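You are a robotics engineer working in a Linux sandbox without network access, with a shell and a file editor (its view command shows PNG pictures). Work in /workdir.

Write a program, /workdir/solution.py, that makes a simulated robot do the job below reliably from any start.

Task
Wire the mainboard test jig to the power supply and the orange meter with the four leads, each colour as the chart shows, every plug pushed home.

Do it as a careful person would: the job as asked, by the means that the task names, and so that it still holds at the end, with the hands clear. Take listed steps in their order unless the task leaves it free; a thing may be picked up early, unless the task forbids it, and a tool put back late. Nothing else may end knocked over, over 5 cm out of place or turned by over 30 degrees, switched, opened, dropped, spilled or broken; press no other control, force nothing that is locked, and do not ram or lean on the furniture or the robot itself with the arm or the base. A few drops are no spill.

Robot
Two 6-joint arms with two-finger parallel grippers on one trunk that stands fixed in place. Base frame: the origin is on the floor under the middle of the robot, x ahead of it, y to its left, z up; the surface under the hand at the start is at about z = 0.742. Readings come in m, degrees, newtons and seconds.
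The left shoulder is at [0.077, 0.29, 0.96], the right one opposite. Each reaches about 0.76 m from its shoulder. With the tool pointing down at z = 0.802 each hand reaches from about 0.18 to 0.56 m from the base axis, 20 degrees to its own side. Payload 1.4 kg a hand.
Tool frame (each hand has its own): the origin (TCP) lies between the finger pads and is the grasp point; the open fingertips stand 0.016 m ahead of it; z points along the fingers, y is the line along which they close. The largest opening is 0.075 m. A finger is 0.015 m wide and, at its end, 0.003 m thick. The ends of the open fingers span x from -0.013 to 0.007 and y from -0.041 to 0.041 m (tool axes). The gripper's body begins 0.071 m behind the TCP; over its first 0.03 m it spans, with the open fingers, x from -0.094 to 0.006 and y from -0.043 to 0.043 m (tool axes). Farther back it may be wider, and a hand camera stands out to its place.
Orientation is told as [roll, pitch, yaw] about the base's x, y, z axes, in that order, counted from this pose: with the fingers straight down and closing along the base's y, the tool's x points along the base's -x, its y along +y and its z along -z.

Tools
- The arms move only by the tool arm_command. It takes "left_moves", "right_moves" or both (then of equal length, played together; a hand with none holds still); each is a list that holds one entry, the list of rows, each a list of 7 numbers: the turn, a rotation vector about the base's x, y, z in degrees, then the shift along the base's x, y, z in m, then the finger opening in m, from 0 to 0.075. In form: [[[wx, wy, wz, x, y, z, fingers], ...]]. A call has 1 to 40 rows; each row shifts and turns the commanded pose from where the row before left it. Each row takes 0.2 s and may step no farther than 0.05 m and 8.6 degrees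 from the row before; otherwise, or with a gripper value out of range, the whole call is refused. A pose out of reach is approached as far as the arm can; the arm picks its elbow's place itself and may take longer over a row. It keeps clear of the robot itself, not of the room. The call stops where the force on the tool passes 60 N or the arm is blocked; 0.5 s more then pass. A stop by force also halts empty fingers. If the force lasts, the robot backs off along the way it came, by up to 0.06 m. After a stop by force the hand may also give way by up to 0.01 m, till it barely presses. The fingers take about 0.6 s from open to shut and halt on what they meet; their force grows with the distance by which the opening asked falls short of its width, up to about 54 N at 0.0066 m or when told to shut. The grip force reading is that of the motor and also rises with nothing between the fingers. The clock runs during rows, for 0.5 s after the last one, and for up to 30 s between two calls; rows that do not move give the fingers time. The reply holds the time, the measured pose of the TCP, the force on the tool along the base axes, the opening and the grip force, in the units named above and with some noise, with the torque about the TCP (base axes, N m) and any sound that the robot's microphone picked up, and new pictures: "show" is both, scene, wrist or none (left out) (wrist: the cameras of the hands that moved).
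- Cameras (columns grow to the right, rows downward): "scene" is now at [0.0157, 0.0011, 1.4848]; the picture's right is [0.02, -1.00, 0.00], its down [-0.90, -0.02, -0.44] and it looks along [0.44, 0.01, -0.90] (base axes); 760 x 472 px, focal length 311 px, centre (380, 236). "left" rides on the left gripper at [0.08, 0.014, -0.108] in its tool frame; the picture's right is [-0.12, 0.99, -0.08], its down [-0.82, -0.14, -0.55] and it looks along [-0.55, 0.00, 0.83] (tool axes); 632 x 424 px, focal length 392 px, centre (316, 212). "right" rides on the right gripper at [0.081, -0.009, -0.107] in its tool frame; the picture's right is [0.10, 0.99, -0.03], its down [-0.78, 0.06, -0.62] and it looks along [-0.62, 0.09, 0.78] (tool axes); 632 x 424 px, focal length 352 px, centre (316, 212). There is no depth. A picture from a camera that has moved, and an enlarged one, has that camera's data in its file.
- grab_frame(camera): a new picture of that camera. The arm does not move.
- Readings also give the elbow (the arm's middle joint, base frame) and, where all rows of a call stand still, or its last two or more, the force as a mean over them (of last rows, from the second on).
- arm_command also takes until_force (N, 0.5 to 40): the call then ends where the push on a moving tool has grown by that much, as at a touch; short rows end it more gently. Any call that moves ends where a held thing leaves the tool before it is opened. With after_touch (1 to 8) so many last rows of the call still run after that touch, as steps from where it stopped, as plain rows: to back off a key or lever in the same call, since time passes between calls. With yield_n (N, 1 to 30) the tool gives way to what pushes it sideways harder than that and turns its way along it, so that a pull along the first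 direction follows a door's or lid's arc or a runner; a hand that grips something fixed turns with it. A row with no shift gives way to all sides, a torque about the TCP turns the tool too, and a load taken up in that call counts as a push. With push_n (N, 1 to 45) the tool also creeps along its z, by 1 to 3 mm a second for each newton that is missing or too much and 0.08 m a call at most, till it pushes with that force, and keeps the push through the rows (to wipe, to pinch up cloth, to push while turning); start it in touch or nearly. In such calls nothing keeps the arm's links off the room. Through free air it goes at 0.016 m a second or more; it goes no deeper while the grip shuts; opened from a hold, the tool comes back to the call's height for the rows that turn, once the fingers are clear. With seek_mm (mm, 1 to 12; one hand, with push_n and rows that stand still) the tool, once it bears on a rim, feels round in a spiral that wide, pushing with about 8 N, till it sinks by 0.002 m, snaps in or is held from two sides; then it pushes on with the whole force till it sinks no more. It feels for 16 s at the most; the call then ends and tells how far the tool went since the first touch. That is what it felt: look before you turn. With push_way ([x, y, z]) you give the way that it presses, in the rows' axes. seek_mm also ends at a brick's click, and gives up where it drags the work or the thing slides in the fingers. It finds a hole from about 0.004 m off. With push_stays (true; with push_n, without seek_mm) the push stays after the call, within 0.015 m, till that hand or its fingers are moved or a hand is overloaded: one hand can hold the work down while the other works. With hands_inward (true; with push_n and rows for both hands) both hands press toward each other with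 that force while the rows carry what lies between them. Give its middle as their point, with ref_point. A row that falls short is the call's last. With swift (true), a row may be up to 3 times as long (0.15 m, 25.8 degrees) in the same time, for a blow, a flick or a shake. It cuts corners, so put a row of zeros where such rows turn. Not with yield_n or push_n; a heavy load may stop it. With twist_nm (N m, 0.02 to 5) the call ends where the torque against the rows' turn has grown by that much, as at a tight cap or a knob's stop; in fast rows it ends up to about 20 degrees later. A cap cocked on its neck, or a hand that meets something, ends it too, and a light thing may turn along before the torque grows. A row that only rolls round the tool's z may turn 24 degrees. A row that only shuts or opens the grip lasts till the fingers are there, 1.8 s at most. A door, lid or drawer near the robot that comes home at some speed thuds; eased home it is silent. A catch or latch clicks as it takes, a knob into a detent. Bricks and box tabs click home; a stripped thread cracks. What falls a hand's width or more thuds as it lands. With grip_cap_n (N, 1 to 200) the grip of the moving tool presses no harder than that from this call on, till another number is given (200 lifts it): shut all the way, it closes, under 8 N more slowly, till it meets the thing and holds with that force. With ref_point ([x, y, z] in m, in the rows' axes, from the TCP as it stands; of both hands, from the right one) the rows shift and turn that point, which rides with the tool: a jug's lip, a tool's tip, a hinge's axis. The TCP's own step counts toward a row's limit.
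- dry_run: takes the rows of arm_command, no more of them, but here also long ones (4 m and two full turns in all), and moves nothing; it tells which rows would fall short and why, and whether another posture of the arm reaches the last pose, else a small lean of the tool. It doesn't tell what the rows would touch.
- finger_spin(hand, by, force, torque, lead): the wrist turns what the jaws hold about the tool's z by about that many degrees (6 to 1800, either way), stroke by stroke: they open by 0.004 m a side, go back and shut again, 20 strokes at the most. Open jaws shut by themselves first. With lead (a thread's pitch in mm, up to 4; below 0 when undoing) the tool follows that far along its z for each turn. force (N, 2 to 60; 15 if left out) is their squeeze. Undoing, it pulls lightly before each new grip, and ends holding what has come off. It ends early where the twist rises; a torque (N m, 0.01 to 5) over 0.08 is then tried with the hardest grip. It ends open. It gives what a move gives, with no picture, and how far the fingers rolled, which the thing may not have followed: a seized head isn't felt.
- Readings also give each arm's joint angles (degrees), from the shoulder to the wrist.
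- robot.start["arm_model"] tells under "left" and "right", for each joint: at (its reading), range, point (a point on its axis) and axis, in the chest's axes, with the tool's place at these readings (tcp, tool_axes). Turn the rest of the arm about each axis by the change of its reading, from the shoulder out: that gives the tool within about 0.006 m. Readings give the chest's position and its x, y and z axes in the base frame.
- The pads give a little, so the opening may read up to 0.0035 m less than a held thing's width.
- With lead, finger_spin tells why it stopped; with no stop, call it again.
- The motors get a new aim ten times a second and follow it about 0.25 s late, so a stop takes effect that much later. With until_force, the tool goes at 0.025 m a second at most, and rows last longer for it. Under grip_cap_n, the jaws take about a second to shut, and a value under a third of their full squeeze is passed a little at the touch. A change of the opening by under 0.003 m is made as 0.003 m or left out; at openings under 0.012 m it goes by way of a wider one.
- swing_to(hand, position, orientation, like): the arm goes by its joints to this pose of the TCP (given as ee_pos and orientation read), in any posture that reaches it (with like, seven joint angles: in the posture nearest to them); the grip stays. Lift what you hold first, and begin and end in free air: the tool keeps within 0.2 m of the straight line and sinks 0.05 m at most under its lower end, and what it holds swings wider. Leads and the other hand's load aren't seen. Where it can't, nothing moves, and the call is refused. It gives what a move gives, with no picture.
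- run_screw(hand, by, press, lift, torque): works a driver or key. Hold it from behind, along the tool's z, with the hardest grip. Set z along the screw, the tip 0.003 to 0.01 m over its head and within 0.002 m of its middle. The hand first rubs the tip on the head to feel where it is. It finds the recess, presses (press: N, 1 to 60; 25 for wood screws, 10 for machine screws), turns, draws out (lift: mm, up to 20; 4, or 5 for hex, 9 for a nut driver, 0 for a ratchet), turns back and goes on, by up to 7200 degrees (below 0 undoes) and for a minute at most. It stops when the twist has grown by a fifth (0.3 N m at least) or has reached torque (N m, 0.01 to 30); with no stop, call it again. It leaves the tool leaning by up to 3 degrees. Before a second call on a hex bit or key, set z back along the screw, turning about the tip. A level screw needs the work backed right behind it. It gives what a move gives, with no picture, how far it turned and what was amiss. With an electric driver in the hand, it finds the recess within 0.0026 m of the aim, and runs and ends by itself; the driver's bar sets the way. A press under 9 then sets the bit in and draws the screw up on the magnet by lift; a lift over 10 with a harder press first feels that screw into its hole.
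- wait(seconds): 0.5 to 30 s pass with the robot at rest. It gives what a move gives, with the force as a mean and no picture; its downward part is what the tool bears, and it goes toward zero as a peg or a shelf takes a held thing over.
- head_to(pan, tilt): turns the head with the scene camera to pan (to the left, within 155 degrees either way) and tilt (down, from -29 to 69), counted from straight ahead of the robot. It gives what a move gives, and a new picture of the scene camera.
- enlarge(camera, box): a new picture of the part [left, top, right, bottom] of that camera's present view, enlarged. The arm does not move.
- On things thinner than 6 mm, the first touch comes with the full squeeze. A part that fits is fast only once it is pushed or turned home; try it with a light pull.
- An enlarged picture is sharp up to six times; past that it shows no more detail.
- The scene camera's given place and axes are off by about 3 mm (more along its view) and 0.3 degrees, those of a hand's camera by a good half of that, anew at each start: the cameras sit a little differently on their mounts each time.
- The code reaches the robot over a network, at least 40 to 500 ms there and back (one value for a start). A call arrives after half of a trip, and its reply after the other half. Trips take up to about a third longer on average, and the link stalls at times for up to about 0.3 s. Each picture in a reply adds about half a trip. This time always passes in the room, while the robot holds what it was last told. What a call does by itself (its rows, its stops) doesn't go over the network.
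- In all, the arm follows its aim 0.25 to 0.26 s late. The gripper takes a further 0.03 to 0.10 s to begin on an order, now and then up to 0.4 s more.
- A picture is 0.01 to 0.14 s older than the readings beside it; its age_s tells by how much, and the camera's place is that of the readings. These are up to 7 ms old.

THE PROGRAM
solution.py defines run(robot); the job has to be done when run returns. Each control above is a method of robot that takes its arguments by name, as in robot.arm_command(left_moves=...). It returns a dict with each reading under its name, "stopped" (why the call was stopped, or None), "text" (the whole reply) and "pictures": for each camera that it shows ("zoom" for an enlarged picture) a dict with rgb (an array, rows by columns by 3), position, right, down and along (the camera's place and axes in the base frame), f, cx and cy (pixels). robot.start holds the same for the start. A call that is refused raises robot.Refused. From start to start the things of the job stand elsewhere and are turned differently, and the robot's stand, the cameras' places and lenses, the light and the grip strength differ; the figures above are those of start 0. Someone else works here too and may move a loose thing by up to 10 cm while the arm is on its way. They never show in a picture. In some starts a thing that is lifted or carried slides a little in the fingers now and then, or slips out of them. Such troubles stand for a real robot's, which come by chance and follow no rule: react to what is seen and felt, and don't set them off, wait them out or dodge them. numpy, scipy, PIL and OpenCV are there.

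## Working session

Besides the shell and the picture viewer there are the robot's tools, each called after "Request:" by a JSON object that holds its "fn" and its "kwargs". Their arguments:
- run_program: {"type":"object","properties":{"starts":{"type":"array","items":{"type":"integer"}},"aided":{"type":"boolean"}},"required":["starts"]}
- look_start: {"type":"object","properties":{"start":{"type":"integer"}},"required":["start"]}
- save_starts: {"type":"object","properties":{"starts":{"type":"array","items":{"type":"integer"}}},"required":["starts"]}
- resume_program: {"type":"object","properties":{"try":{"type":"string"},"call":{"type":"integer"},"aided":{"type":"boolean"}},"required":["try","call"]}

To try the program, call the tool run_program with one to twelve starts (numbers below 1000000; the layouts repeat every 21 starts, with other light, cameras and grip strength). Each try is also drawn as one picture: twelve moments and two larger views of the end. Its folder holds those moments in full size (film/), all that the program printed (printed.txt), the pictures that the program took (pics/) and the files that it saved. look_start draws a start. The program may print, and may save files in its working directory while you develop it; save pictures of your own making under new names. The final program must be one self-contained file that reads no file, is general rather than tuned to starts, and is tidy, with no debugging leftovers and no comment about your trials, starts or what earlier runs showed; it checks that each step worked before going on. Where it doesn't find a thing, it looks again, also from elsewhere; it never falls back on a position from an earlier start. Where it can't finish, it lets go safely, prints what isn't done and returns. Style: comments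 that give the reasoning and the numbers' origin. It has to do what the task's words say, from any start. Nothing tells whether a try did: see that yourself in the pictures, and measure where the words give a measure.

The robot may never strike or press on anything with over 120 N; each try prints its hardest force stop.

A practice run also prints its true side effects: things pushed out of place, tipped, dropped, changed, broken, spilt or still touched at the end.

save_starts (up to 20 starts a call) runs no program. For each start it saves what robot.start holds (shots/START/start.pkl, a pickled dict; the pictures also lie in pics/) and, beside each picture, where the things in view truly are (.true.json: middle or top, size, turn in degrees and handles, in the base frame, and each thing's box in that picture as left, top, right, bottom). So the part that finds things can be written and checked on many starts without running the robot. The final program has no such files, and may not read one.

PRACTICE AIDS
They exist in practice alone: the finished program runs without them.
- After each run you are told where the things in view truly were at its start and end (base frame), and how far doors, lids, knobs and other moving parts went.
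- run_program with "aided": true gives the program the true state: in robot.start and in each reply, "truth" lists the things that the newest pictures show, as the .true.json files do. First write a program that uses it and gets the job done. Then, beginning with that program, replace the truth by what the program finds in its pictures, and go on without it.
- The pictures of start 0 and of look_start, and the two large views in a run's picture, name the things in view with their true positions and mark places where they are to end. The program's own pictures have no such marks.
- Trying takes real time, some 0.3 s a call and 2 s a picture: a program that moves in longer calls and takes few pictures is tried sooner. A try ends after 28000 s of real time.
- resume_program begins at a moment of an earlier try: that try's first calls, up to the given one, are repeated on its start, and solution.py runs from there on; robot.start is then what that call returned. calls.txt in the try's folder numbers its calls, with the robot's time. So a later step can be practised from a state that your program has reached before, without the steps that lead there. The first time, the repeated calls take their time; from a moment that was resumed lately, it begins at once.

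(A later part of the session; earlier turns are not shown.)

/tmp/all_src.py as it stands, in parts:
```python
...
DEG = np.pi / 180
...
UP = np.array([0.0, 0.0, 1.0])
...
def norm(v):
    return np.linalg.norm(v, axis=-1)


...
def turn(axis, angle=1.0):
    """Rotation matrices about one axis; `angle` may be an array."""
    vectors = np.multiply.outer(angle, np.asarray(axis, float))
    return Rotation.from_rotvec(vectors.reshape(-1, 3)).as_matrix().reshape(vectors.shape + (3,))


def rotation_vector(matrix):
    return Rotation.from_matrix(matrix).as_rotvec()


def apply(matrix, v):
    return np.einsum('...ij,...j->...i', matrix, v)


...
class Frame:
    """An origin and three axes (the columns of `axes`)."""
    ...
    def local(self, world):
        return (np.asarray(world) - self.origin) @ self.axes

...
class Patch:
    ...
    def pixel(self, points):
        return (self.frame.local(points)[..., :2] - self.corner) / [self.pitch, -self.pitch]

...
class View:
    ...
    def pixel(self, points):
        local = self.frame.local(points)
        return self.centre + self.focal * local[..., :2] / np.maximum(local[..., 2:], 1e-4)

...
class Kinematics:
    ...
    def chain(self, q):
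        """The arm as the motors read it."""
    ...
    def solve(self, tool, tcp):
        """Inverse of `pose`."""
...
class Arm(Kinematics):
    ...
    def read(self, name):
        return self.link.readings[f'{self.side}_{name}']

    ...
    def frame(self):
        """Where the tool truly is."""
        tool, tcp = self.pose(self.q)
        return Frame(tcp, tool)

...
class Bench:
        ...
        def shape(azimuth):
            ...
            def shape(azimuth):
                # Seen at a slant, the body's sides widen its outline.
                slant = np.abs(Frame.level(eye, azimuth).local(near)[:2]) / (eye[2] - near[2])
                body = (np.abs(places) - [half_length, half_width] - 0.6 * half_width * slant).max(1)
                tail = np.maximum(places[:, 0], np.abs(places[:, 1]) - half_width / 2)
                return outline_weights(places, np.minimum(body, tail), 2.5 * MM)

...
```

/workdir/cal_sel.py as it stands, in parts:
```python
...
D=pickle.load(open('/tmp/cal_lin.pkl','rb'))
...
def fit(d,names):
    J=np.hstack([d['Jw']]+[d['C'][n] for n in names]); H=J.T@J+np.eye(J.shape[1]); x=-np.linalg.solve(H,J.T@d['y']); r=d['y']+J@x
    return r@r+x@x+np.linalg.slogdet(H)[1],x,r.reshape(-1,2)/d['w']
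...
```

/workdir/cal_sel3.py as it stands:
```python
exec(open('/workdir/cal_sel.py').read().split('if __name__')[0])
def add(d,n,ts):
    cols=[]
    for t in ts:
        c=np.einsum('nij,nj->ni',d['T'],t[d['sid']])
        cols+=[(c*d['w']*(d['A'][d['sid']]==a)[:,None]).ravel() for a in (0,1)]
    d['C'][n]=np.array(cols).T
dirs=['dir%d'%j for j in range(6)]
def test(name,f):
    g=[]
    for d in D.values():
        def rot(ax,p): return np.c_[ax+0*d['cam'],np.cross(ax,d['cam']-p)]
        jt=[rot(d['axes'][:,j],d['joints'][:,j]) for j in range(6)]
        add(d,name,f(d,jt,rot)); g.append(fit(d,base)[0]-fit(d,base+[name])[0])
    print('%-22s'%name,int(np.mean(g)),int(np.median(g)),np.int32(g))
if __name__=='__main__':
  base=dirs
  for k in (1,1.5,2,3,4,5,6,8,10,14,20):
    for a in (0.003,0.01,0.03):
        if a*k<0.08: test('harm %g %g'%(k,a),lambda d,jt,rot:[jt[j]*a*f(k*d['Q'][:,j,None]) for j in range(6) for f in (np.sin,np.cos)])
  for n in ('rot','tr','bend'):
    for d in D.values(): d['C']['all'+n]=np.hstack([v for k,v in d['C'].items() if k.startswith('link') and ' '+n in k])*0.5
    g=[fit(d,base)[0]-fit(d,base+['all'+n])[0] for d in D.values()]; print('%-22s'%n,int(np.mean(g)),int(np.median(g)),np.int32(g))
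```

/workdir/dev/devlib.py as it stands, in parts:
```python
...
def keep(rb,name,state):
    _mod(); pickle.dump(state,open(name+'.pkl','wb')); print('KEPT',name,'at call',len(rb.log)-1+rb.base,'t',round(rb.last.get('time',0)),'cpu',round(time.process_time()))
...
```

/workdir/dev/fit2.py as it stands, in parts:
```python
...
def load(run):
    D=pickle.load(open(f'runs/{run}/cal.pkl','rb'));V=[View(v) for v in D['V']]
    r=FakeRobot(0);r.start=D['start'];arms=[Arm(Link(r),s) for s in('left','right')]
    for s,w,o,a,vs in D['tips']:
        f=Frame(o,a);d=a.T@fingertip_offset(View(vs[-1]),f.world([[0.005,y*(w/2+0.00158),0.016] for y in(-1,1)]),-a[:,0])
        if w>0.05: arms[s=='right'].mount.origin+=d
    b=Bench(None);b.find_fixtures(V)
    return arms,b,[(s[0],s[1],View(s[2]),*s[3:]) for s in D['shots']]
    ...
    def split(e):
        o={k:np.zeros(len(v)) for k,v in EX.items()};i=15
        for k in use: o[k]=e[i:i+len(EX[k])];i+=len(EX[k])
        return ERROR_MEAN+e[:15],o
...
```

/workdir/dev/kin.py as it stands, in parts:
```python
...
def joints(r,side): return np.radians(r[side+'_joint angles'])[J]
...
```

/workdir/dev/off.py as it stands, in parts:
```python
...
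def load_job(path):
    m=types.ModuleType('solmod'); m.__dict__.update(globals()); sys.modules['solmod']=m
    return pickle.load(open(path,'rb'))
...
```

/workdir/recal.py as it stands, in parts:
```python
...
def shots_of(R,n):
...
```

```bash
cd /workdir && cat > cal_sel4.py <<'EOF'
exec(open('/workdir/cal_sel3.py').read().split("if __name__=='__main__':\n  base")[0])
base=dirs
for j in (0,1,4,5):
    test('axis%d@tcp'%j,lambda d,jt,rot:[rot(d['axes'][:,j],d['tcp'])*0.03])
test('axes@tcp',lambda d,jt,rot:[rot(d['axes'][:,j],d['tcp'])*0.03 for j in (0,1,4,5)])
test('wide joints',lambda d,jt,rot:[t*0.05 for t in jt[:3]])
test('wide tilt',lambda d,jt,rot:[rot(np.eye(3)[a],d['joints'][:,0])*0.05 for a in range(3)])
test('handrot',lambda d,jt,rot:[rot(d['tool'][...,a],d['tcp'])*0.02 for a in range(3)]+[np.c_[0*d['cam'],d['tool'][...,a]]*0.005 for a in range(3)])
for s in (0.001,0.002,0.004):
  for js in ([0],[1],[2],[3],[4],[5],range(6)):
    test('noise %s %g'%(js,s),lambda d,jt,rot:[jt[j]*s*(np.arange(28)==i)[:,None] for j in js for i in range(28)])
EOF
time python3 cal_sel4.py
```

```text
axis0@tcp              15 4 [ -6  -4   7  -1  94  -9   5   8  -1  10  15  56  34  -5 -10  13   3 113  -8  -5]
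axis1@tcp              4 0 [-5 -1  0  8 16  5 30 -6  0 -1  2 -5 10  0 28 -5 -4 24 -8  9]
axis4@tcp              5 -3 [ 0 10  0 -7 37 -7 46 -3  5 -3 -3 27 -8 -5 -7 -4 35 21 -5 -8]
axis5@tcp              3 0 [-1 -1  4  0 17 -1  0  7 -1 -1  2 10  2 -2 -1 29 11  0  0  1]
axes@tcp               22 10 [-14  -3  -2  11  93  -4  40  -1  -2  38  10  45  63  -1   9  34  43 112 -20   0]
wide joints            -11 -12 [-13 -12 -12 -10  -5 -12 -15 -14 -15 -15 -14  11  -7  -9  -5 -14 -16 -11 -17 -15]
wide tilt              -12 -12 [-12 -12 -14 -13  -8 -10 -14 -12 -15 -11 -16 -12 -12 -14  -9 -12 -13   0 -13 -12]
handrot                -3 -13 [-23 -15  -3  21  36 -18 -13 -14 -24 -10 -18  11 -22  27 -20  22  19  13 -24 -18]
noise [0] 0.001        157 123 [ 23 268  39 126 176  84 256  43 119 299 194 277 186  86 129 116  98 446  49 120]
noise [1] 0.001        59 44 [ 22  61  28  33  64  45  38 135  35  13  36 196  76  52  42  52  85 133  -3  33]
noise [2] 0.001        59 40 [ 26  47  35  37  51  43  15 138  29   9  33 197  76  77  37  50  58 190  -3  31]
noise [3] 0.001        47 33 [ 21  37  25  34  30  40  11 103  24   5  31 139  58  78  33  41  44 165   0  22]
noise [4] 0.001        83 70 [ 19  95  26  91 104  52  95  39  70 119 116 180 100  52  70  71  57 202  34  64]
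noise [5] 0.001        3 1 [ 0  0  4  6  3  0  1  1  0  1  0  0  7  4  1  2 11 12  0  2]
noise range(0, 6) 0.001 202 170 [ 38 309  49 144 219 115 263 176 113 314 187 445 242 164 144 145 181 638  28 134]
noise [0] 0.002        189 136 [ 15 410  41 131 195  97 364  48 123 392 198 334 224 105 148 124 110 540  42 141]
noise [1] 0.002        71 56 [ 15  97  24  25  80  53  62 161  34  15  34 246  94  61  38  59 105 198 -16  35]
noise [2] 0.002        75 45 [ 23  69  35  33  75  51  18 172  30   5  31 259 105 105  35  55  72 303 -19  39]
noise [3] 0.002        75 51 [ 29  75  36  46  56  61  18 154  33   3  39 208 107 123  43  59  69 313  -7  38]
noise [4] 0.002        142 110 [ 26 206  37 129 175  77 205  68 102 257 170 284 183  85 107 112 100 356  45 109]
noise [5] 0.002        7 3 [ 0  1  9 14  8  0  2  1  0  3  0  1 21 11  2  6 24 34  0  3]
noise range(0, 6) 0.002 205 157 [  4 400  18 114 219  94 325 161  75 375 152 465 252 167 117 122 191 748 -12 122]
noise [0] 0.004        186 123 [ -5 480  26 113 181  85 401  36 104 411 177 347 222  94 138 109  96 558  20 132]
noise [1] 0.004        64 48 [ -2 111   7   6  71  46  69 154  16   8  18 256  89  50  21  49  98 229 -36  23]
noise [2] 0.004        71 38 [  6  68  20  14  80  41  12 171  15  -4  15 280 111 108  17  43  68 362 -42  35]
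noise [3] 0.004        84 51 [ 21  99  32  41  69  65  15 165  29  -8  31 234 142 141  35  58  76 428 -24  43]
noise [4] 0.004        174 125 [ 17 342  31 131 203  81 317  83 104 365 178 329 230  90 115 124 125 447  36 125]
noise [5] 0.004        7 0 [ -7  -1  10  13  11  -5  -1  -5  -7   7  -6   1  46  17  -1   5  30  62 -10   0]
noise range(0, 6) 0.004 155 90 [-61 398 -42  43 171  33 303 107  -3 349  74 420 205 119  48  59 153 750 -89  65]
real	0m7.882s
user	0m13.208s
sys	0m1.557s
```

```bash
cd /workdir && cat > cal_sel5.py <<'EOF'
exec(open('/workdir/cal_sel3.py').read().split("if __name__=='__main__':\n  base")[0])
m=pickle.load(open('/workdir/shots/9/start.pkl','rb'))['arm_model']['left']
for k in m: print(k,np.round(m[k],3).tolist())
for d in D.values():
    def rot(ax,p): return np.c_[ax+0*d['cam'],np.cross(ax,d['cam']-p)]
    jt=[rot(d['axes'][:,j],d['joints'][:,j]) for j in range(6)]
    for j,s in ((0,0.0025),(4,0.002)):
        add(d,'n%d'%j,[jt[j]*s*(np.arange(28)==i)[:,None] for i in range(28)]); c=d['C']['n%d'%j]; d['C']['n%d'%j]=c[:,np.abs(c).sum(0)>0]
chosen=['n0']
for it in range(5):
    base=np.array([fit(d,chosen)[0] for d in D.values()])
    print('chosen',chosen,'cost',base.mean().round(),'median px',np.round([np.median(norm(fit(d,chosen)[2])) for d in D.values()],1))
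    g={n:base-np.array([fit(d,chosen+[n])[0] for d in D.values()]) for n in d['C'] if n not in chosen}
    o=sorted(g,key=lambda n:-g[n].mean())
    print('   ',[(n,int(g[n].mean()),int(np.median(g[n]))) for n in o[:6]], np.int32(g[o[0]])); chosen.append(o[0])
for R,d in D.items():
    chosen=['n0']; s=''
    for it in range(3):
        base=fit(d,chosen)[0]
        g={n:base-fit(d,chosen+[n])[0] for n in d['C'] if n not in chosen}
        o=sorted(g,key=lambda n:-g[n]); chosen.append(o[0]); x=fit(d,chosen)[1]
        s+=' | %s %d %s'%(o[0],g[o[0]],x[-d['C'][o[0]].shape[1]:].round(1)[:6])
        if '51_start30' in R: print('      ',[(n,int(g[n])) for n in o[:8]])
    print(R[5:],s)
EOF
time python3 cal_sel5.py
```

```text
at [44.67, 18.14, 0.0, 86.34, 75.22, 89.68, 44.39]
range [[-148.0, 173.0], [-88.0, 118.0], [0.0, 0.0], [2.0, 175.0], [-88.0, 88.0], [2.0, 178.0], [-118.0, 118.0]]
point [[0.06, 0.3, -0.041], [0.074, 0.286, 0.0], [0.074, 0.286, 0.0], [0.133, 0.228, 0.251], [0.312, 0.051, 0.248], [0.34, 0.023, 0.174], [0.312, 0.05, 0.138]]
axis [[0.0, 0.0, -1.0], [0.703, 0.711, 0.0], [0.0, 0.0, 0.0], [0.703, 0.711, 0.0], [0.703, 0.711, 0.0], [0.711, -0.703, 0.005], [0.0, 0.008, 1.0]]Traceback (most recent call last):
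  File "/workdir/cal_sel5.py", line 3, in <module>
    for k in m: print(k,np.round(m[k],3).tolist())
                        ~~~~~~~~^^^^^^^^
    return _wrapfunc(a, 'round', decimals=decimals, out=out)
    return _wrapit(obj, method, *args, **kwds)
    result = getattr(arr, method)(*args, **kwds)
numpy._core._exceptions._UFuncOutputCastingError: Cannot cast ufunc 'multiply' output from dtype('float64') to dtype('bool') with casting rule 'same_kind'

real	0m0.874s
user	0m0.891s
sys	0m0.175s
```

```bash
cd /workdir && sed -i 's/^for k in m: print.*/print({k:v for k,v in m.items() if k not in ("at","range","point","axis")})/' cal_sel5.py && time python3 cal_sel5.py
```

```text
{'slides': [False, False, False, False, False, False, False], 'tcp': [0.2683, 0.0495, 0.0074], 'tool_axes': [[-1.0, 0.0049, 0.0002], [0.0049, 1.0, -0.0077], [-0.0002, -0.0077, -1.0]]}
chosen ['n0'] cost 542.0 median px [0.6 0.5 0.5 0.7 0.6 0.5 0.5 0.8 0.5 0.5 0.5 0.7 0.5 0.8 0.5 0.7 0.7 1.1 0.5 0.6]
    [('sincos2_2', 13, 0), ('n4', 12, 7), ('dir1', 7, 4), ('cross3<-2', 5, -3), ('dir2', 5, 2), ('link4 rotx', 4, 0)] [ 11 -14  14   8   5  21 -18 156  -4 -16 -13  52 -15  54 -14   1  -2  71 -16  -6]
chosen ['n0', 'sincos2_2'] cost 528.0 median px [0.6 0.4 0.4 0.6 0.6 0.5 0.5 0.6 0.5 0.5 0.5 0.6 0.5 0.7 0.5 0.6 0.7 0.9 0.4 0.5]
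    [('n4', 7, 3), ('sincos2', 6, 1), ('cross3<-2', 5, -1), ('dir1', 4, 3), ('dir2', 4, -1), ('link3 try', 3, -3)] [13 -1 -2  0 18  3  5  2 -2  4 -6  9  5 11 -1  7 49 22  0  2]
chosen ['n0', 'sincos2_2', 'n4'] cost 521.0 median px [0.5 0.4 0.4 0.6 0.5 0.4 0.5 0.5 0.5 0.5 0.5 0.6 0.5 0.7 0.5 0.6 0.6 0.9 0.4 0.5]
    [('sincos2', 3, -2), ('cross3<-2', 3, -2), ('link4 rotx', 3, 0), ('link3 rotx', 3, 0), ('link0 try', 2, -4), ('link1 try', 2, -4)] [-1 -8 -2  2 -4 12 -4 12 -4 -6 -8 35 13 19  1 -5  0 38 -8 -3]
chosen ['n0', 'sincos2_2', 'n4', 'sincos2'] cost 517.0 median px [0.5 0.4 0.4 0.5 0.5 0.4 0.5 0.5 0.5 0.5 0.5 0.5 0.5 0.6 0.4 0.5 0.6 0.8 0.4 0.5]
    [('link4 rotx', 3, 0), ('link3 rotx', 3, 0), ('link3 try', 2, -3), ('link1 try', 2, -3), ('link0 try', 2, -3), ('link2 try', 2, -3)] [ 1  0  0  0  6  0  0  0  0  0  0  0  1  0  0  5  9 49  0  0]
chosen ['n0', 'sincos2_2', 'n4', 'sincos2', 'link4 rotx'] cost 514.0 median px [0.5 0.4 0.4 0.5 0.5 0.4 0.5 0.5 0.5 0.5 0.5 0.5 0.5 0.6 0.4 0.5 0.6 0.8 0.4 0.5]
    [('dir0', 1, 0), ('dir1', 1, 0), ('link3 rotx', 0, 0), ('dir2', 0, -2), ('camrot', 0, -2), ('link2 roty', 0, 0)] [ 1 -3  2 -2 -3 -3 24  6 -1  6 -4 -2  2  0  0  0 -3  6  0 -2]
029_start3  | dir2 22 [0.1 0.7] | n4 9 [-0.7  0.4 -0.2  1.  -0.7 -0.2] | dir0 4 [-0.5 -0.6]
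030_start0  | cross0<-1 15 [0.6 0. ] | link4 trz 0 [-0.5 -0.7] | link2 roty 0 [-0.7 -0.1]
030_start1  | sincos2_2 14 [-0.4 -0.1  0.1 -0.1] | link1 trz 9 [-1.  -0.2] | dir0 1 [-0.6 -0.4]
030_start4  | camrot 33 [ 1.2  0.4  1.5  0.7 -0.  -0.1] | dir1 15 [-0.3 -0.2] | link0 trx 3 [-1.2  0.5]
030_start6  | worldrot@tcp 39 [ 0.2 -0.4 -0.3  0.2 -0.  -0.4] | camrot 9 [ 0.4  1.3 -0.4  0.1 -0.1 -0. ] | n4 5 [-0.4 -0.  -1.  -0.3  0.5  0.1]
030_start8  | dir2 30 [0.  1.3] | cross3<-2 14 [-0.  -0.5] | M3 6 [0.  1.2]
032_start0  | dir0 27 [-1.4 -0.5] | link1 rotz 11 [-0.8 -0.1] | dir1 1 [-0.3 -0.1]
032_start5  | sincos2_2 156 [-0.1 -0.9 -0.2  0.3] | cross3<-2 28 [-0.2 -0.6] | dir0 5 [-0.7 -0.5]
032_start7  | dir2 18 [0.3 0.2] | link0 try 2 [ 0.2 -0.3] | link0 bendz 0 [-0. -0.]
048_start21  | signM3 15 [0.8 0.3] | dir0 8 [-0.8 -0.5] | cross0<-1 4 [0.4 0. ]
048_start28  | link3 roty 1 [ 1.2 -0.1] | link4 rotz 0 [-0.5  0.4] | link0 bendz 0 [-0. -0.]
048_start29  | sincos2_2 52 [-0.1 -0.8  0.  -0.3] | cross3<-2 42 [-0.  -1.1] | worldrot@tcp 13 [ 0.2  0.3 -0.2 -0.3 -0.   0.4]
051_start22  | link3 trz 16 [-1.3 -0.3] | link2 bendz 8 [-0.4 -0.2] | signM4 4 [ 1. -0.]
051_start24  | sincos2_2 54 [-0.1 -0.6 -0.1  0. ] | camrot 30 [ 1.5  1.4  0.5  0.9 -0.1 -0.2] | sincos2 13 [-0.  -2.  -0.1 -0.1]
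051_start25  | cross4<-0 5 [1.  0.1] | signM4 2 [0.8 0.1] | link3 roty 0 [0.9 0.4]
051_start26  | n4 16 [-0.2 -0.7 -0.5  0.7  0.3  0.1] | worldrot@wrist 11 [ 0.  -0.1 -0.4 -0.5 -0.   0.2] | dir3 3 [-0.4  0.3]
051_start27  | n4 57 [-0.8  0.2 -0.4  0.7 -0.1  0.3] | camrot 23 [ 1.1  1.2  0.4 -0.5 -0.1  0.2] | cross4<-0 14 [0.2 1.1]
       [('worldrot@wrist', 89), ('link3 try', 84), ('link1 try', 84), ('link2 try', 84), ('link0 try', 84), ('sincos2_2', 71), ('worldrot@tcp', 52), ('cross3<-1', 49)]
       [('cross5<-3', 81), ('cross5<-2', 79), ('sincos2_2', 68), ('cross5<-1', 65), ('cross3<-1', 47), ('link5 bendx', 37), ('cross3<-2', 29), ('n4', 28)]
       [('cross3<-1', 76), ('cross3<-2', 54), ('link5 bendx', 35), ('sincos2_2', 31), ('gain3', 30), ('signM3', 27), ('link5 bendy', 26), ('link1 trz', 26)]
051_start30  | worldrot@wrist 89 [-0.7  0.3 -0.1  0.1 -0.7 -0. ] | cross5<-3 81 [-1. -0.] | cross3<-1 76 [ 2.3 -0.4]
051_start31  | dir2 2 [0.3 0.1] | link3 rotx 1 [ 0.3 -1. ] | dir0 1 [-0.4 -0.6]
051_start50  | signM3 15 [0.5 0.1] | link5 bendx 4 [ 0.  -0.3] | link4 try 1 [-0.  -0.5]
real	0m53.005s
user	1m44.424s
sys	0m0.262s
```

```bash
cd /workdir && cat > cal_pnp.py <<'EOF'
exec(open('/workdir/recal.py').read().split('if __name__')[0])
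D=pickle.load(open('/tmp/cal_lin.pkl','rb'))
def pnp(R,index):
    arms,b,shots=shots_of(R,0); shots=shots[:28]; arm=arms[index]
    st,*own,si,up=D[R]['x'][-6:]*[0.012, 0.003, 0.003, 0.02, 0.02, 0.05]; out=[]
    for i,q,view,pixels,places,surface in shots:
        if i!=index or len(pixels)<15: continue
        sl=(surface==3)*(b.chart.frame.local(places)[:,:2]@[si,up]-0.2*up); P=places+(places-b.eye)*(st+np.r_[0,own][surface]+sl)[:,None]
        _,_,tool,tcp=arm.chain(q)
        def f(x):
            view.frame=Frame(tcp+x[3:],turn(x[:3])@tool)@arm.mount; return (view.pixel(P)-pixels).ravel()
        r=least_squares(f,np.zeros(6),loss='soft_l1'); C=np.linalg.inv(r.jac.T@r.jac)*len(pixels)/20
        out.append((q,tcp,r.x,np.sqrt(np.diag(C)),np.bincount(surface,minlength=4)))
    return out
if __name__=='__main__':
  for R,index in zip(sys.argv[1::2],sys.argv[2::2]):
    print(R,index)
    for q,tcp,x,s,n in sorted(pnp('runs/'+R,int(index)),key=lambda o:o[0][0]):
        W=turn(UP,q[0])@turn([0,1,0],q[1:4].sum())
        print(np.int32(np.degrees(q)),np.int32(tcp*1e3),'dp',np.int32(np.round(x[3:]*1e3)),'world',np.degrees(x[:3]).round(1),'wrist',np.degrees(x[:3]@W).round(1),'sd %.1f %.1f'%(np.degrees(s[:3].max()),s[3:].max()*1e3),n)
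EOF
python3 cal_pnp.py 051_start30 0 048_start29 1 051_start22 0
```

```text
051_start30 0
[-57  43  89   1 -45  68] [445 -32 849] dp [ 17   9 -14] world [ 5.4  1.5 -0.9] wrist [-0.5  5.4  1.7] sd 0.3 0.8 [51  0 49 24]
[-52  45  72  22 -38 -50] [456 -89 835] dp [ 12  14 -19] world [ 4.9  2.2 -0.7] wrist [-0.5  5.2  1.3] sd 0.1 0.3 [50  0  0 74]
[-51  57  38  58 -31  15] [476 -62 865] dp [ 13  15 -12] world [ 4.7  2.3 -0.5] wrist [-0.8  5.1  0.9] sd 0.2 0.6 [38  0 44 80]
[-49  61  25  61  -4  86] [ 503 -139  890] dp [ 11  13 -16] world [ 5.2  2.4 -0.9] wrist [-0.8  5.5  1.6] sd 0.4 0.9 [32  0 19 26]
[-47  65  20  65 -15 -80] [ 483 -157  870] dp [  4  14 -20] world [ 4.3  2.9 -0.9] wrist [-0.3  5.1  1.1] sd 0.2 0.4 [54  0 31 79]
[-43  33 112 -25 -16 -99] [445 -53 853] dp [ 12   8 -24] world [ 4.5  2.1 -0.8] wrist [-0.2  4.6  1.9] sd 0.2 0.8 [25  0 24 79]
[-40  44  72  16  16  -2] [ 459 -106  840] dp [ 11  15 -20] world [ 4.1  2.3 -0.5] wrist [-0.7  4.4  1.5] sd 0.1 0.4 [39  0  0 56]
[-35  48  61  29  25 -79] [ 470 -127  885] dp [  9   8 -19] world [ 3.4  2.4 -0.8] wrist [-0.5  4.   1.5] sd 0.4 0.9 [40  0 55 47]
[-31  39  76  30   6  87] [543  38 848] dp [  9  11 -15] world [ 3.4  3.1 -0.6] wrist [-0.7  4.4  1.2] sd 0.3 0.6 [51  0 36 26]
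[-29  68  16  68  30 -27] [508 -76 874] dp [ -5  10 -17] world [ 2.7  3.7 -0.6] wrist [-0.2  4.6  0.8] sd 0.2 0.8 [28  0 30 59]
[-27  33 118 -32  10  89] [506  82 835] dp [ 12   7 -18] world [ 3.3  2.8 -0.6] wrist [-0.3  4.   1.7] sd 0.2 1.0 [33  0  0 13]
[-21  63  16  84  22  42] [549  72 884] dp [ -6   8 -14] world [ 2.1  4.3 -0.6] wrist [-0.2  4.8  0.7] sd 0.2 0.8 [53  0 34 31]
048_start29 1
[  6  50  66  26 -39  83] [589 -96 873] dp [ 4  4 -7] world [-1.9  1.9 -0.2] wrist [ 1.5  2.2 -0.8] sd 0.6 1.5 [ 0 87  0  0]
[  9  48  57  47 -34 -74] [ 599 -149  852] dp [ 4 -2 -8] world [-1.9  2.   0.2] wrist [ 1.2  2.3 -0.9] sd 0.3 1.3 [ 0 13  0 22]
[ 13  65  14  80 -24 -12] [ 576 -115  888] dp [-3 -7 -4] world [-2.2  2.2 -0.1] wrist [ 1.6  2.6 -0.5] sd 0.4 1.6 [ 0 59  0 25]
[ 15  36 106 -20 -23  16] [516 -90 821] dp [ 7 -2 -9] world [-2.3  2.1  0.1] wrist [ 0.7  2.6 -1.5] sd 1.3 7.1 [ 0  0  0 47]
[ 31  71  14  73  17 -90] [619 -64 859] dp [ 0 -6 -3] world [-3.4  1.  -0.2] wrist [ 2.3  2.6 -0.6] sd 1.0 1.4 [ 0 63  0  0]
[ 35  67  19  64 -24  53] [485 128 880] dp [ 2 -5 -8] world [-3.1  1.4 -0.2] wrist [ 1.6  2.9 -0.6] sd 0.4 1.1 [19  0 74 75]
[ 37  66  23  68  33 108] [582  25 854] dp [ 1  3 -6] world [-2.9  1.5  0.4] wrist [ 1.1  2.9 -0.9] sd 0.5 1.0 [ 0 30  0  0]
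[38 38 79 23 33 76] [525  -6 854] dp [ 2  0 -9] world [-3.   1.5 -0.2] wrist [ 1.3  3.1 -0.8] sd 0.5 1.4 [ 0 25  0  0]
[ 43  44  75  23  40 -64] [527 -50 872] dp [ 4 -2 -2] world [-2.9  0.9  0.1] wrist [ 1.2  2.7 -0.9] sd 0.5 1.9 [ 0 71  0 14]
[ 47  39 113 -39  12  92] [412  96 843] dp [  5   0 -13] world [-3.1  1.2 -0.3] wrist [ 0.7  3.1 -1. ] sd 0.2 1.0 [24  0  0 79]
[ 50  35 103 -16   8 -39] [429  66 828] dp [  6  -7 -11] world [-3.   0.8 -0.5] wrist [ 1.1  2.8 -0.9] sd 0.2 0.7 [18  0  0 65]
[56 53 55 23 -5  4] [383 224 841] dp [  4  -6 -13] world [-3.2  0.  -0.2] wrist [ 1.4  2.7 -1.2] sd 0.1 0.5 [21  0  0 51]
[ 60  64  26  62  30 -27] [429 144 871] dp [ 6 -6 -3] world [-3.5  0.2  0.1] wrist [ 1.4  3.1 -0.8] sd 0.3 1.1 [32  0 73 72]
051_start22 0
[-59  65  31  49 -39  73] [ 480 -146  884] dp [ 8 10 -9] world [ 4.6  2.1 -0.7] wrist [-0.1  5.   0.9] sd 1.0 2.7 [ 0 89  0  0]
[-58  52  82 -15 -41 -96] [ 444 -177  831] dp [  7   5 -18] world [ 4.8  2.3 -0.4] wrist [0.1 5.3 0.7] sd 0.9 4.7 [ 0  0  0 58]
[-55  42  89  -4 -34  10] [440 -74 829] dp [  5  11 -13] world [ 4.6  2.4 -0.5] wrist [0.  5.1 0.8] sd 1.8 5.9 [ 0  0  0 40]
[ -52   60   30   62  -32 -108] [ 481 -158  881] dp [  2  10 -13] world [ 4.6  2.4 -0.7] wrist [-0.5  5.1  1. ] sd 0.2 0.8 [27 37  0 59]
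[-49  44  83   2 -16  88] [501 -71 844] dp [  5   7 -15] world [ 4.5  2.7 -1.1] wrist [0.2 5.1 1.4] sd 1.0 2.0 [ 0 61  0  0]
[-36  68  18  57   6 -51] [ 533 -122  861] dp [ -4  17 -13] world [ 3.3  3.  -0. ] wrist [-0.7  4.4  0.5] sd 0.6 1.4 [ 0 73  0  0]
[-34  65  24  56  23  42] [549 -79 857] dp [ -2  17 -11] world [ 3.3  3.1 -0.2] wrist [-0.7  4.4  0.8] sd 1.1 1.8 [ 0 25  0  0]
[-31  18 139 -30 -26  50] [411 204 831] dp [  4   5 -12] world [ 3.1  3.6 -1. ] wrist [0.4 4.6 1.2] sd 0.2 0.7 [21  0  0 87]
[-27  38  68  64 -31  -2] [468 186 872] dp [-1  6  1] world [ 2.2  3.9 -1. ] wrist [-0.1  4.5  1. ] sd 0.3 0.6 [55  0 44 62]
[ -9  16 127 -13  23 108] [482 195 856] dp [  3   3 -15] world [ 1.4  3.3 -0.6] wrist [-0.1  3.5  0.9] sd 0.2 0.6 [43  0 26 15]
[ -4  27  86  44   9 -90] [508 190 874] dp [-4 -2 -7] world [ 1.2  3.2 -1.1] wrist [-0.4  3.3  1.4] sd 0.5 0.9 [42  0 50 26]
[  0   6 143 -22   9 -26] [400 246 832] dp [  0   0 -15] world [ 1.   4.2 -0.7] wrist [0.  4.2 1.2] sd 0.3 1.4 [  0   0   0 160]
[  0  24  78  63  12 104] [506 298 907] dp [-2  1 -5] world [ 0.6  3.7 -1.1] wrist [-0.3  3.7  1.2] sd 0.3 0.9 [65  0 45 19]
[ 5 26 94 33 38 26] [477 250 851] dp [-2  0 -7] world [ 0.4  3.6 -0.8] wrist [-0.3  3.5  1. ] sd 0.2 0.5 [26  0  0 37]
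```

```bash
cd /workdir && cat > cal_sel6.py <<'EOF'
exec(open('/workdir/cal_sel3.py').read().split("if __name__=='__main__':\n  base")[0])
base=['dir0']
def tw(d,rot,r=1,t=1): return [rot(np.eye(3)[a],d['tcp'])*0.01*r for a in range(3)]+[np.c_[0*d['cam'],np.eye(3)[a]+0*d['cam']]*0.01*t for a in range(3)]
for w in (10,20,40):
  for r in (0,1):
    test('fade %d rot %d'%(w,r),lambda d,jt,rot:[t*np.exp(-(d['Q'][:,2,None]/DEG-15)/w) for t in tw(d,rot,r)])
for w in (5,10,20,40):
    test('fade own %d'%w,lambda d,jt,rot:[np.c_[0*d['cam'],np.array([d['x'][18*a+6:18*a+9] for a in d['A']])*0.012]*np.exp(-(d['Q'][:,2,None]/DEG-15)/w)])
    print('     ',np.array([fit(d,base+['fade own %d'%w])[1][-2:] for d in D.values()]).round(1).ravel())
log=pickle.load(open('runs/051_start30/log.pkl','rb')); job=load_job('runs/051_start30/s0.pkl'); arm=job.pilots[0].arm
for i in [i for i,l in enumerate(log) if l[0]=='grab_frame'][4:18]:
    arm.link.readings=log[i-1][2]; print(np.degrees(arm.q).round(1),log[i-1][2]['left_joint angles'],log[i-1][2]['left_elbow'],arm.chain(arm.q).joints[2].round(3))
EOF
time python3 cal_sel6.py
```

```text
fade 10 rot 0          167 69 [  46  478   67    4   72   95  320  208    0  276   34  284  170  203   18   48   24 1001  -15    9]
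fade 10 rot 1          168 79 [  40  476   61    1   94   93  320  202   -3  280   28  283  178  194   16   45   65 1010  -26   11]
fade 20 rot 0          127 70 [ 29 313  83   0  41  85 123 182   2 257  41 219 116 168   6  58  17 822 -15  -6]
fade 20 rot 1          132 77 [ 26 315  75  -1  80  81 122 177   1 264  33 213 156 166   5  52  70 834 -28  -7]
fade 40 rot 0          91 53 [  9 119  88   3  32  65  33 123   4 215  45 167  93 139   4  61  19 637 -17 -15]
fade 40 rot 1          101 72 [ 13 124  80   2  86  65  34 127   8 225  35 169 151 151   6  54  82 664 -30 -19]
fade own 5             107 17 [ 75 424  -1   4  41  15 418  77   8  54  19 114  16 180  -3 -10   3 722 -10   3]
      [ 0.1 -0.5 -0.9  0.1 -0.   0.4 -0.1 -0.2 -0.2 -0.5  0.2 -0.3 -2.6  0.5 -0.  -0.4  0.1 -0.5 -1.7  0.1 -0.2  0.7  0.3 -0.5  0.6 -0.2 -0.  -0.2 -0.1  0.2  0.   0.1  0.2 -0.1 -0.8 -1.2  0.1  0.   0.2 -0.5]
fade own 10            93 15 [ 63 414   1   0  12  15 286  67  15  77  16  57   4 176  -4  -9   3 682 -10  -1]
      [ 0.  -0.4 -1.1  0.1 -0.   0.3 -0.1 -0.1 -0.1 -0.3  0.1 -0.3 -1.2  0.3 -0.  -0.4  0.2 -0.3 -0.9  0.  -0.1  0.4  0.2 -0.4  0.2 -0.2 -0.  -0.3 -0.1  0.4  0.   0.1  0.2 -0.1 -0.6 -0.7  0.1  0.   0.1 -0.2]
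fade own 20            60 14 [ 41 179   5   0  -2   8 104  34  19  98  19  19   8 143  -3  -5   0 559 -10  -6]
      [-0.  -0.4 -0.7  0.1 -0.   0.3 -0.1  0.  -0.1 -0.1  0.1 -0.2 -0.4  0.1  0.  -0.3  0.2 -0.2 -0.7  0.  -0.   0.4  0.2 -0.2  0.1 -0.3 -0.  -0.4 -0.1  0.4  0.   0.1  0.1 -0.1 -0.5 -0.5  0.1  0.   0.  -0.1]
fade own 40            40 11 [ 21  23   9   4  -7   1  35  -3  18 102  20  13  23 120   0   2  -1 445  -9  -8]
      [-0.  -0.3 -0.3  0.1  0.   0.4 -0.2  0.2 -0.1 -0.1  0.1 -0.2 -0.2  0.1  0.  -0.1  0.2 -0.2 -0.8  0.   0.   0.4  0.2  0.   0.2 -0.5 -0.  -0.5 -0.2  0.4  0.1  0.1  0.1 -0.1 -0.5 -0.4  0.   0.  -0.  -0.1]
[-43.2  33.4 112.5 -25.6 -16.9 -99.8] [43.2, 33.4, 0.0, 126.2, -39.3, 106.9, 99.7] [0.1809, 0.1871, 1.1799] [0.181 0.187 1.18 ]
[-47.5  65.4  20.   65.9 -15.5 -80.5] [47.5, 65.5, 0.0, 33.7, 52.1, 105.5, 80.4] [0.236, 0.1079, 1.0689] [0.236 0.108 1.07 ]
[-35.4  48.9  61.3  29.5  25.7 -79.1] [35.4, 48.9, 0.0, 75.0, 15.6, 64.4, 79.1] [0.2379, 0.1729, 1.1341] [0.239 0.173 1.134]
[-52.6  45.1  72.9  22.6 -38.9 -50.5] [52.5, 45.2, 0.0, 86.6, 8.9, 128.9, 50.6] [0.186, 0.1349, 1.146] [0.186 0.136 1.146]
[-59.4  69.5  32.5  20.3  -2.1 -31.6] [59.3, 69.6, 0.0, 46.1, 6.6, 92.1, 31.6] [0.196, 0.07, 1.0518] [0.197 0.07  1.052]
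[-30.   68.9  16.1  68.3  30.4 -27.9] [30.0, 69.1, 0.0, 29.4, 54.7, 59.5, 27.9] [0.2911, 0.1669, 1.0538] [0.291 0.167 1.055]
[-40.7  44.5  72.4  16.9  16.4  -2.2] [40.6, 44.6, 0.0, 86.0, 3.2, 73.6, 2.2] [0.2161, 0.166, 1.1481] [0.216 0.166 1.148]
[-51.2  57.8  38.5  58.8 -31.9  15.1] [51.2, 58.0, 0.0, 52.1, 45.1, 121.9, -15.2] [0.213, 0.1101, 1.1] [0.213 0.11  1.1  ]
[-21.   63.1  16.8  84.3  22.8  42.7] [21.0, 63.4, 0.0, 30.0, 70.8, 67.3, -42.8] [0.2991, 0.208, 1.0781] [0.299 0.208 1.079]
[-59.8  63.8  45.3  14.3  -1.9  45.7] [59.8, 63.9, 0.0, 59.0, 0.6, 91.8, -45.8] [0.1887, 0.078, 1.0759] [0.19  0.078 1.076]
[-57.6  44.   89.7   1.8 -45.6  68.4] [57.6, 44.0, 0.0, 103.4, -12.0, 135.5, -68.4] [0.169, 0.128, 1.1501] [0.169 0.128 1.15 ]
[-50.   61.7  25.8  62.   -4.5  86.2] [49.9, 61.8, 0.0, 39.6, 48.2, 94.4, -86.2] [0.2229, 0.107, 1.0849] [0.223 0.107 1.085]
[-31.   39.5  76.7  30.1   6.6  87.4] [31.0, 39.6, 0.0, 90.2, 16.5, 83.5, -87.4] [0.2209, 0.203, 1.163] [0.221 0.203 1.164]
[-27.5  33.4 119.  -32.9  10.3  89.9] [27.5, 33.5, 0.0, 132.7, -46.7, 79.6, -90.0] [0.2069, 0.2239, 1.1799] [0.207 0.224 1.18 ]
real	0m1.403s
user	0m1.947s
sys	0m0.218s
```

```bash
cd /workdir && cat > cal_sel7.py <<'EOF'
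exec(open('/workdir/cal_sel3.py').read().split("if __name__=='__main__':\n  base")[0])
rows=[]
for R,d in D.items():
    e=d['Q'][:,2]/DEG; keep=np.repeat(e[d['sid']]>42,2)
    J=np.hstack([d['Jw'],d['C']['dir0'],d['C']['worldrot@tcp']*0.5]); x=-np.linalg.solve(J[keep].T@J[keep]+np.eye(J.shape[1]),J[keep].T@d['y'][keep]); r=(d['y']+J@x).reshape(-1,2)/d['w']
    for i in set(d['sid']): rows.append((e[i],np.median(norm(r[d['sid']==i]))))
    print(R[5:],'in %.2f %.2f'%tuple(np.median(norm(r[keep[::2]&(d['A'][d['sid']]==a)])) for a in (0,1)),x[:18].round(1),x[-6::2].round(1))
rows=np.array(rows)
for a,b in ((10,17),(17,20),(20,24),(24,28),(28,34),(34,42),(42,60),(60,100),(100,160)):
    v=rows[(rows[:,0]>=a)&(rows[:,0]<b),1]; print(a,b,len(v),np.percentile(v,[50,90,100]).round(1))
EOF
python3 cal_sel7.py
```

```text
029_start3 in 0.56 0.51 [ 0.6  0.3  0.2  0.5  0.3  0.1  0.6 -0.2  1.   0.9 -0.6 -1.3  0.9 -0.4  0.3  0.9  0.1 -0.9] [-0.7 -0.1  0. ]
030_start0 in 0.74 0.40 [ 0.1 -0.3  0.2 -1.4  0.1 -1.2 -1.5  0.2  0.5  0.4 -1.1 -0.4  0.4 -0.1 -0.6  1.   0.2 -0.7] [ 0.5 -0.  -0.1]
030_start1 in 0.57 0.47 [-0.2 -0.  -0.4  1.5 -0.   0.3  1.3  0.1  0.2 -0.2 -0.7 -0.8  0.1 -1.   0.3  0.1 -0.  -0.8] [ 0.5 -0.  -0.1]
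030_start4 in 1.01 0.64 [-0.5 -0.1  0.9  0.  -1.2  1.  -0.3 -1.  -0.5 -0.4 -1.4 -0.2 -0.7  0.2 -2.9  1.2 -0.4 -0.9] [ 0.3  1.2 -0.7]
030_start6 in 0.51 0.75 [-0.7  0.1  1.1  0.1  0.  -1.   0.5 -0.2  0.4  0.2 -1.9 -0.6 -0.5 -1.3  0.   0.2 -0.1 -0.8] [ 0.3 -0.3  0.1]
030_start8 in 0.72 0.65 [ 0.1  0.1  0.1  0.3  0.2  0.4  0.2  0.1  0.2  0.4 -0.9 -1.   0.5 -0.3  1.4  0.6 -0.3 -0.6] [-0.4 -0.4  0.4]
032_start0 in 0.59 0.52 [-0.5  0.3  0.2 -1.3 -0.  -1.1 -1.3  0.3  0.9  0.5 -0.2 -1.   0.1 -0.9  1.1  0.9 -0.2 -0.9] [-0.3 -0.8  0.3]
032_start5 in 0.53 0.65 [ 1.5  0.1 -0.4  0.6  0.7  0.4  0.8  0.2 -0.3  0.2 -0.9 -0.  -0.2 -0.2  0.4  0.8 -0.1 -0.6] [ 0.3  0.4 -0.1]
032_start7 in 0.86 0.66 [ 1.1  0.3 -0.7 -0.5  0.1 -0.5 -0.8 -0.2  0.3 -0.1 -0.9 -0.4 -0.   0.3  0.   1.  -0.1 -1.6] [ 0.6  0.2 -0.7]
048_start21 in 0.43 0.46 [-0.5 -0.   0.6 -1.4  0.  -1.2 -1.2  0.3  0.4  0.2 -0.9 -0.4 -0.  -0.1  0.4  0.8 -0.3 -1.3] [-0.2 -0.4  0.1]
048_start28 in 0.52 0.50 [ 0.6 -0.4  0.1 -0.2  0.1 -0.5 -1.1 -0.   0.2 -0.2 -1.4 -0.9  1.1 -0.7  0.9  0.6  0.2 -1.2] [ 0.4  0.6 -0. ]
048_start29 in 0.96 0.76 [ 0.3 -0.5  0.9  0.2  0.3  0.2  0.4  0.4  0.3 -0.1 -0.3 -0.7  0.3 -1.4 -1.3  0.8 -0.1 -1.8] [ 0.5 -0.7  0.1]
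051_start22 in 0.79 0.69 [-0.7 -0.3 -1.   1.4 -0.1  0.3  1.   0.1 -0.5 -0.5 -1.2  0.3  0.4  1.6  0.3  0.7  0.2 -0.9] [0.5 0.6 0.1]
051_start24 in 0.75 1.00 [ 0.   0.1 -0.4  0.6  0.3  0.   1.   0.6 -0.3  0.2 -0.7  0.1  0.3 -1.2 -0.2  1.  -0.4 -2.2] [-0.  -0.2  0.2]
051_start25 in 0.58 0.86 [-0.9  0.2  0.2  0.3 -1.1  0.8  0.4 -0.7  0.4 -0.4 -1.2 -0.3  0.7 -0.5  0.5  0.9 -0.1 -1.8] [ 0.1 -0.5 -0.3]
051_start26 in 0.95 0.74 [ 1.3  0.1  0.3  0.7  0.8  0.3  0.9 -0.4  0.1 -0.1 -0.7 -0.5  0.5 -1.3  1.2  0.7  0.3 -1.7] [ 0.5 -0.4 -0.1]
051_start27 in 0.65 0.82 [ 0.1 -0.5  1.1  0.1  0.  -0.8  0.2  0.3  0.1  0.1 -1.4  0.4 -0.7 -0.9  0.2  0.9 -0.4 -1.4] [-0.  -0.1  0.3]
051_start30 in 0.65 0.56 [ 0.5  0.3  0.5  1.   0.1  0.2  1.6 -0.2 -0.3  0.3 -1.5  0.2  0.6  0.1 -0.1  0.9  0.4 -0.3] [ 0.7 -0.1 -0.7]
051_start31 in 0.58 0.54 [-0.   0.1  0.5  0.4  0.7  0.7  0.4  0.2  0.1  0.6 -0.4 -0.8 -0.2 -2.   0.4  0.6 -0.1 -1.4] [ 0.2 -1.2  0.5]
051_start50 in 0.69 0.91 [ 0.1 -0.3  0.1  0.3  0.2  0.5 -0.1  0.1 -0.4  0.5 -0.7 -0.9 -0.3  0.3 -0.7  0.8 -0.2 -0.8] [-0.4 -0.3  0.5]
10 17 19 [ 4.3 19.5 44.9]
17 20 22 [ 3.1  9.  32.5]
20 24 36 [2.2 5.8 9.9]
24 28 28 [ 2.7  5.7 10.3]
28 34 25 [ 2.1  6.6 16.7]
34 42 18 [1.6 3.5 4.4]
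42 60 42 [0.8 1.3 2.2]
60 100 188 [0.6 1.1 2.7]
100 160 165 [0.6 1.  2.4]
```

```bash
cd /workdir && cat > cal_sel8.py <<'EOF'
exec(open('/workdir/cal_sel3.py').read().split("if __name__=='__main__':\n  base")[0])
arms=[p.arm for p in load_job('runs/051_start30/s0.pkl').pilots]
for d in D.values():
    J=np.hstack([d['Jw'],d['C']['dir0']]); n=len(d['Q'])
    T=np.zeros((len(d['y']),n*6))
    for i in range(n): T[np.repeat(d['sid']==i,2),6*i:6*i+6]=(d['T']*d['w'][...,None])[d['sid']==i].reshape(-1,6)
    d['R']=np.linalg.qr(np.c_[J,T,d['y']],mode='r')
    d['Jac']=np.concatenate([d['axes'],np.cross(d['axes'],d['tcp'][:,None]-d['joints'])],2).transpose(0,2,1)
def run(model,rs=0.012,verbose=False):
    out=[]
    for R,d in D.items():
        A=d['A']; c0=arms[0].chain(d['Q'])
        def f(x):
            s=np.array([x[6:9],x[24:27]])[A]*0.012; r=x[44:].reshape(2,3)[A]*rs
            dq=model(d['Jac'],np.c_[r,s],d['Q']); c=arms[0].chain(d['Q']+dq)
            w=rotation_vector(c.tool@np.swapaxes(c0.tool,1,2)); t=c.tcp-c0.tcp-s+np.cross(w,d['cam']-d['tcp'])
            return np.r_[d['R']@np.r_[x[:44],np.c_[w,t].ravel(),1],x]
        r=least_squares(f,np.r_[d['x']*(np.abs(d['x'])<2),np.zeros(8)],method='lm',ftol=1e-4,max_nfev=600); out.append(2*r.cost)
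        if verbose: print(R[5:],r.x[:18].round(1),r.x[44:47].round(1)); print('           ',r.x[18:36].round(1),r.x[47:].round(1))
    return np.int32(out)
def newton(J,t,lam=1e-4,w=1):
    W=np.r_[[w]*3,[1]*3]; J=J*W[:,None]; return apply(np.swapaxes(J,1,2),np.linalg.solve(J@np.swapaxes(J,1,2)+lam**2*np.eye(6),(t*W)[...,None])[...,0])
def capped(dq,cap,o=np.inf): return dq*np.minimum(1,cap/np.linalg.norm(dq,o,axis=1))[:,None]
def rep(n,m,**k): o=run(m,**k); print('%-20s'%n,int(o.mean()),o,flush=True)
if __name__=='__main__':
  for lam in (1e-4,0.01,0.02,0.05): rep('dls %g'%lam,lambda J,t,q:newton(J,t,lam))
  for cap in (0.05,0.08,0.12,0.2): rep('cap %g'%cap,lambda J,t,q:capped(newton(J,t),cap))
  print(np.int32([fit(d,['dir0'])[0]-np.linalg.slogdet(np.eye(44)+d['R'][:,:44].T@d['R'][:,:44])[1] for d in D.values()]))
EOF
time OMP_NUM_THREADS=1 python3 cal_sel8.py
```

```text
dls 0.0001           394 [186 803 153 360 356 248 598 213 329 575 384 572 369 341 358 406 456 624 229 327]
dls 0.01             390 [190 791 151 360 350 248 591 212 327 573 383 588 363 339 360 406 442 599 200 335]
dls 0.02             391 [201 776 148 363 357 248 581 213 326 574 391 609 361 352 368 416 430 568 195 348]
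dls 0.05             450 [250 825 154 396 506 257 611 225 348 644 466 654 469 428 396 502 543 687 308 331]
cap 0.05             378 [219 535 308 457 388 263 344 303 339 411 387 456 444 413 413 439 434 445 327 254]
cap 0.08             342 [207 453 218 460 320 250 275 276 336 346 355 440 403 356 374 394 399 358 290 330]
cap 0.12             310 [172 384 203 393 270 243 237 233 330 264 330 430 378 322 373 401 374 303 247 328]
cap 0.2              329 [177 416 157 363 276 246 598 199 329 247 384 457 410 303 357 412 379 351 200 327]
[ 262  827  265  439  522  409  633  457  366  629  415  766  511  522  399  423  482 1357  217  358]
real	0m16.971s
user	0m16.692s
sys	0m0.214s
```

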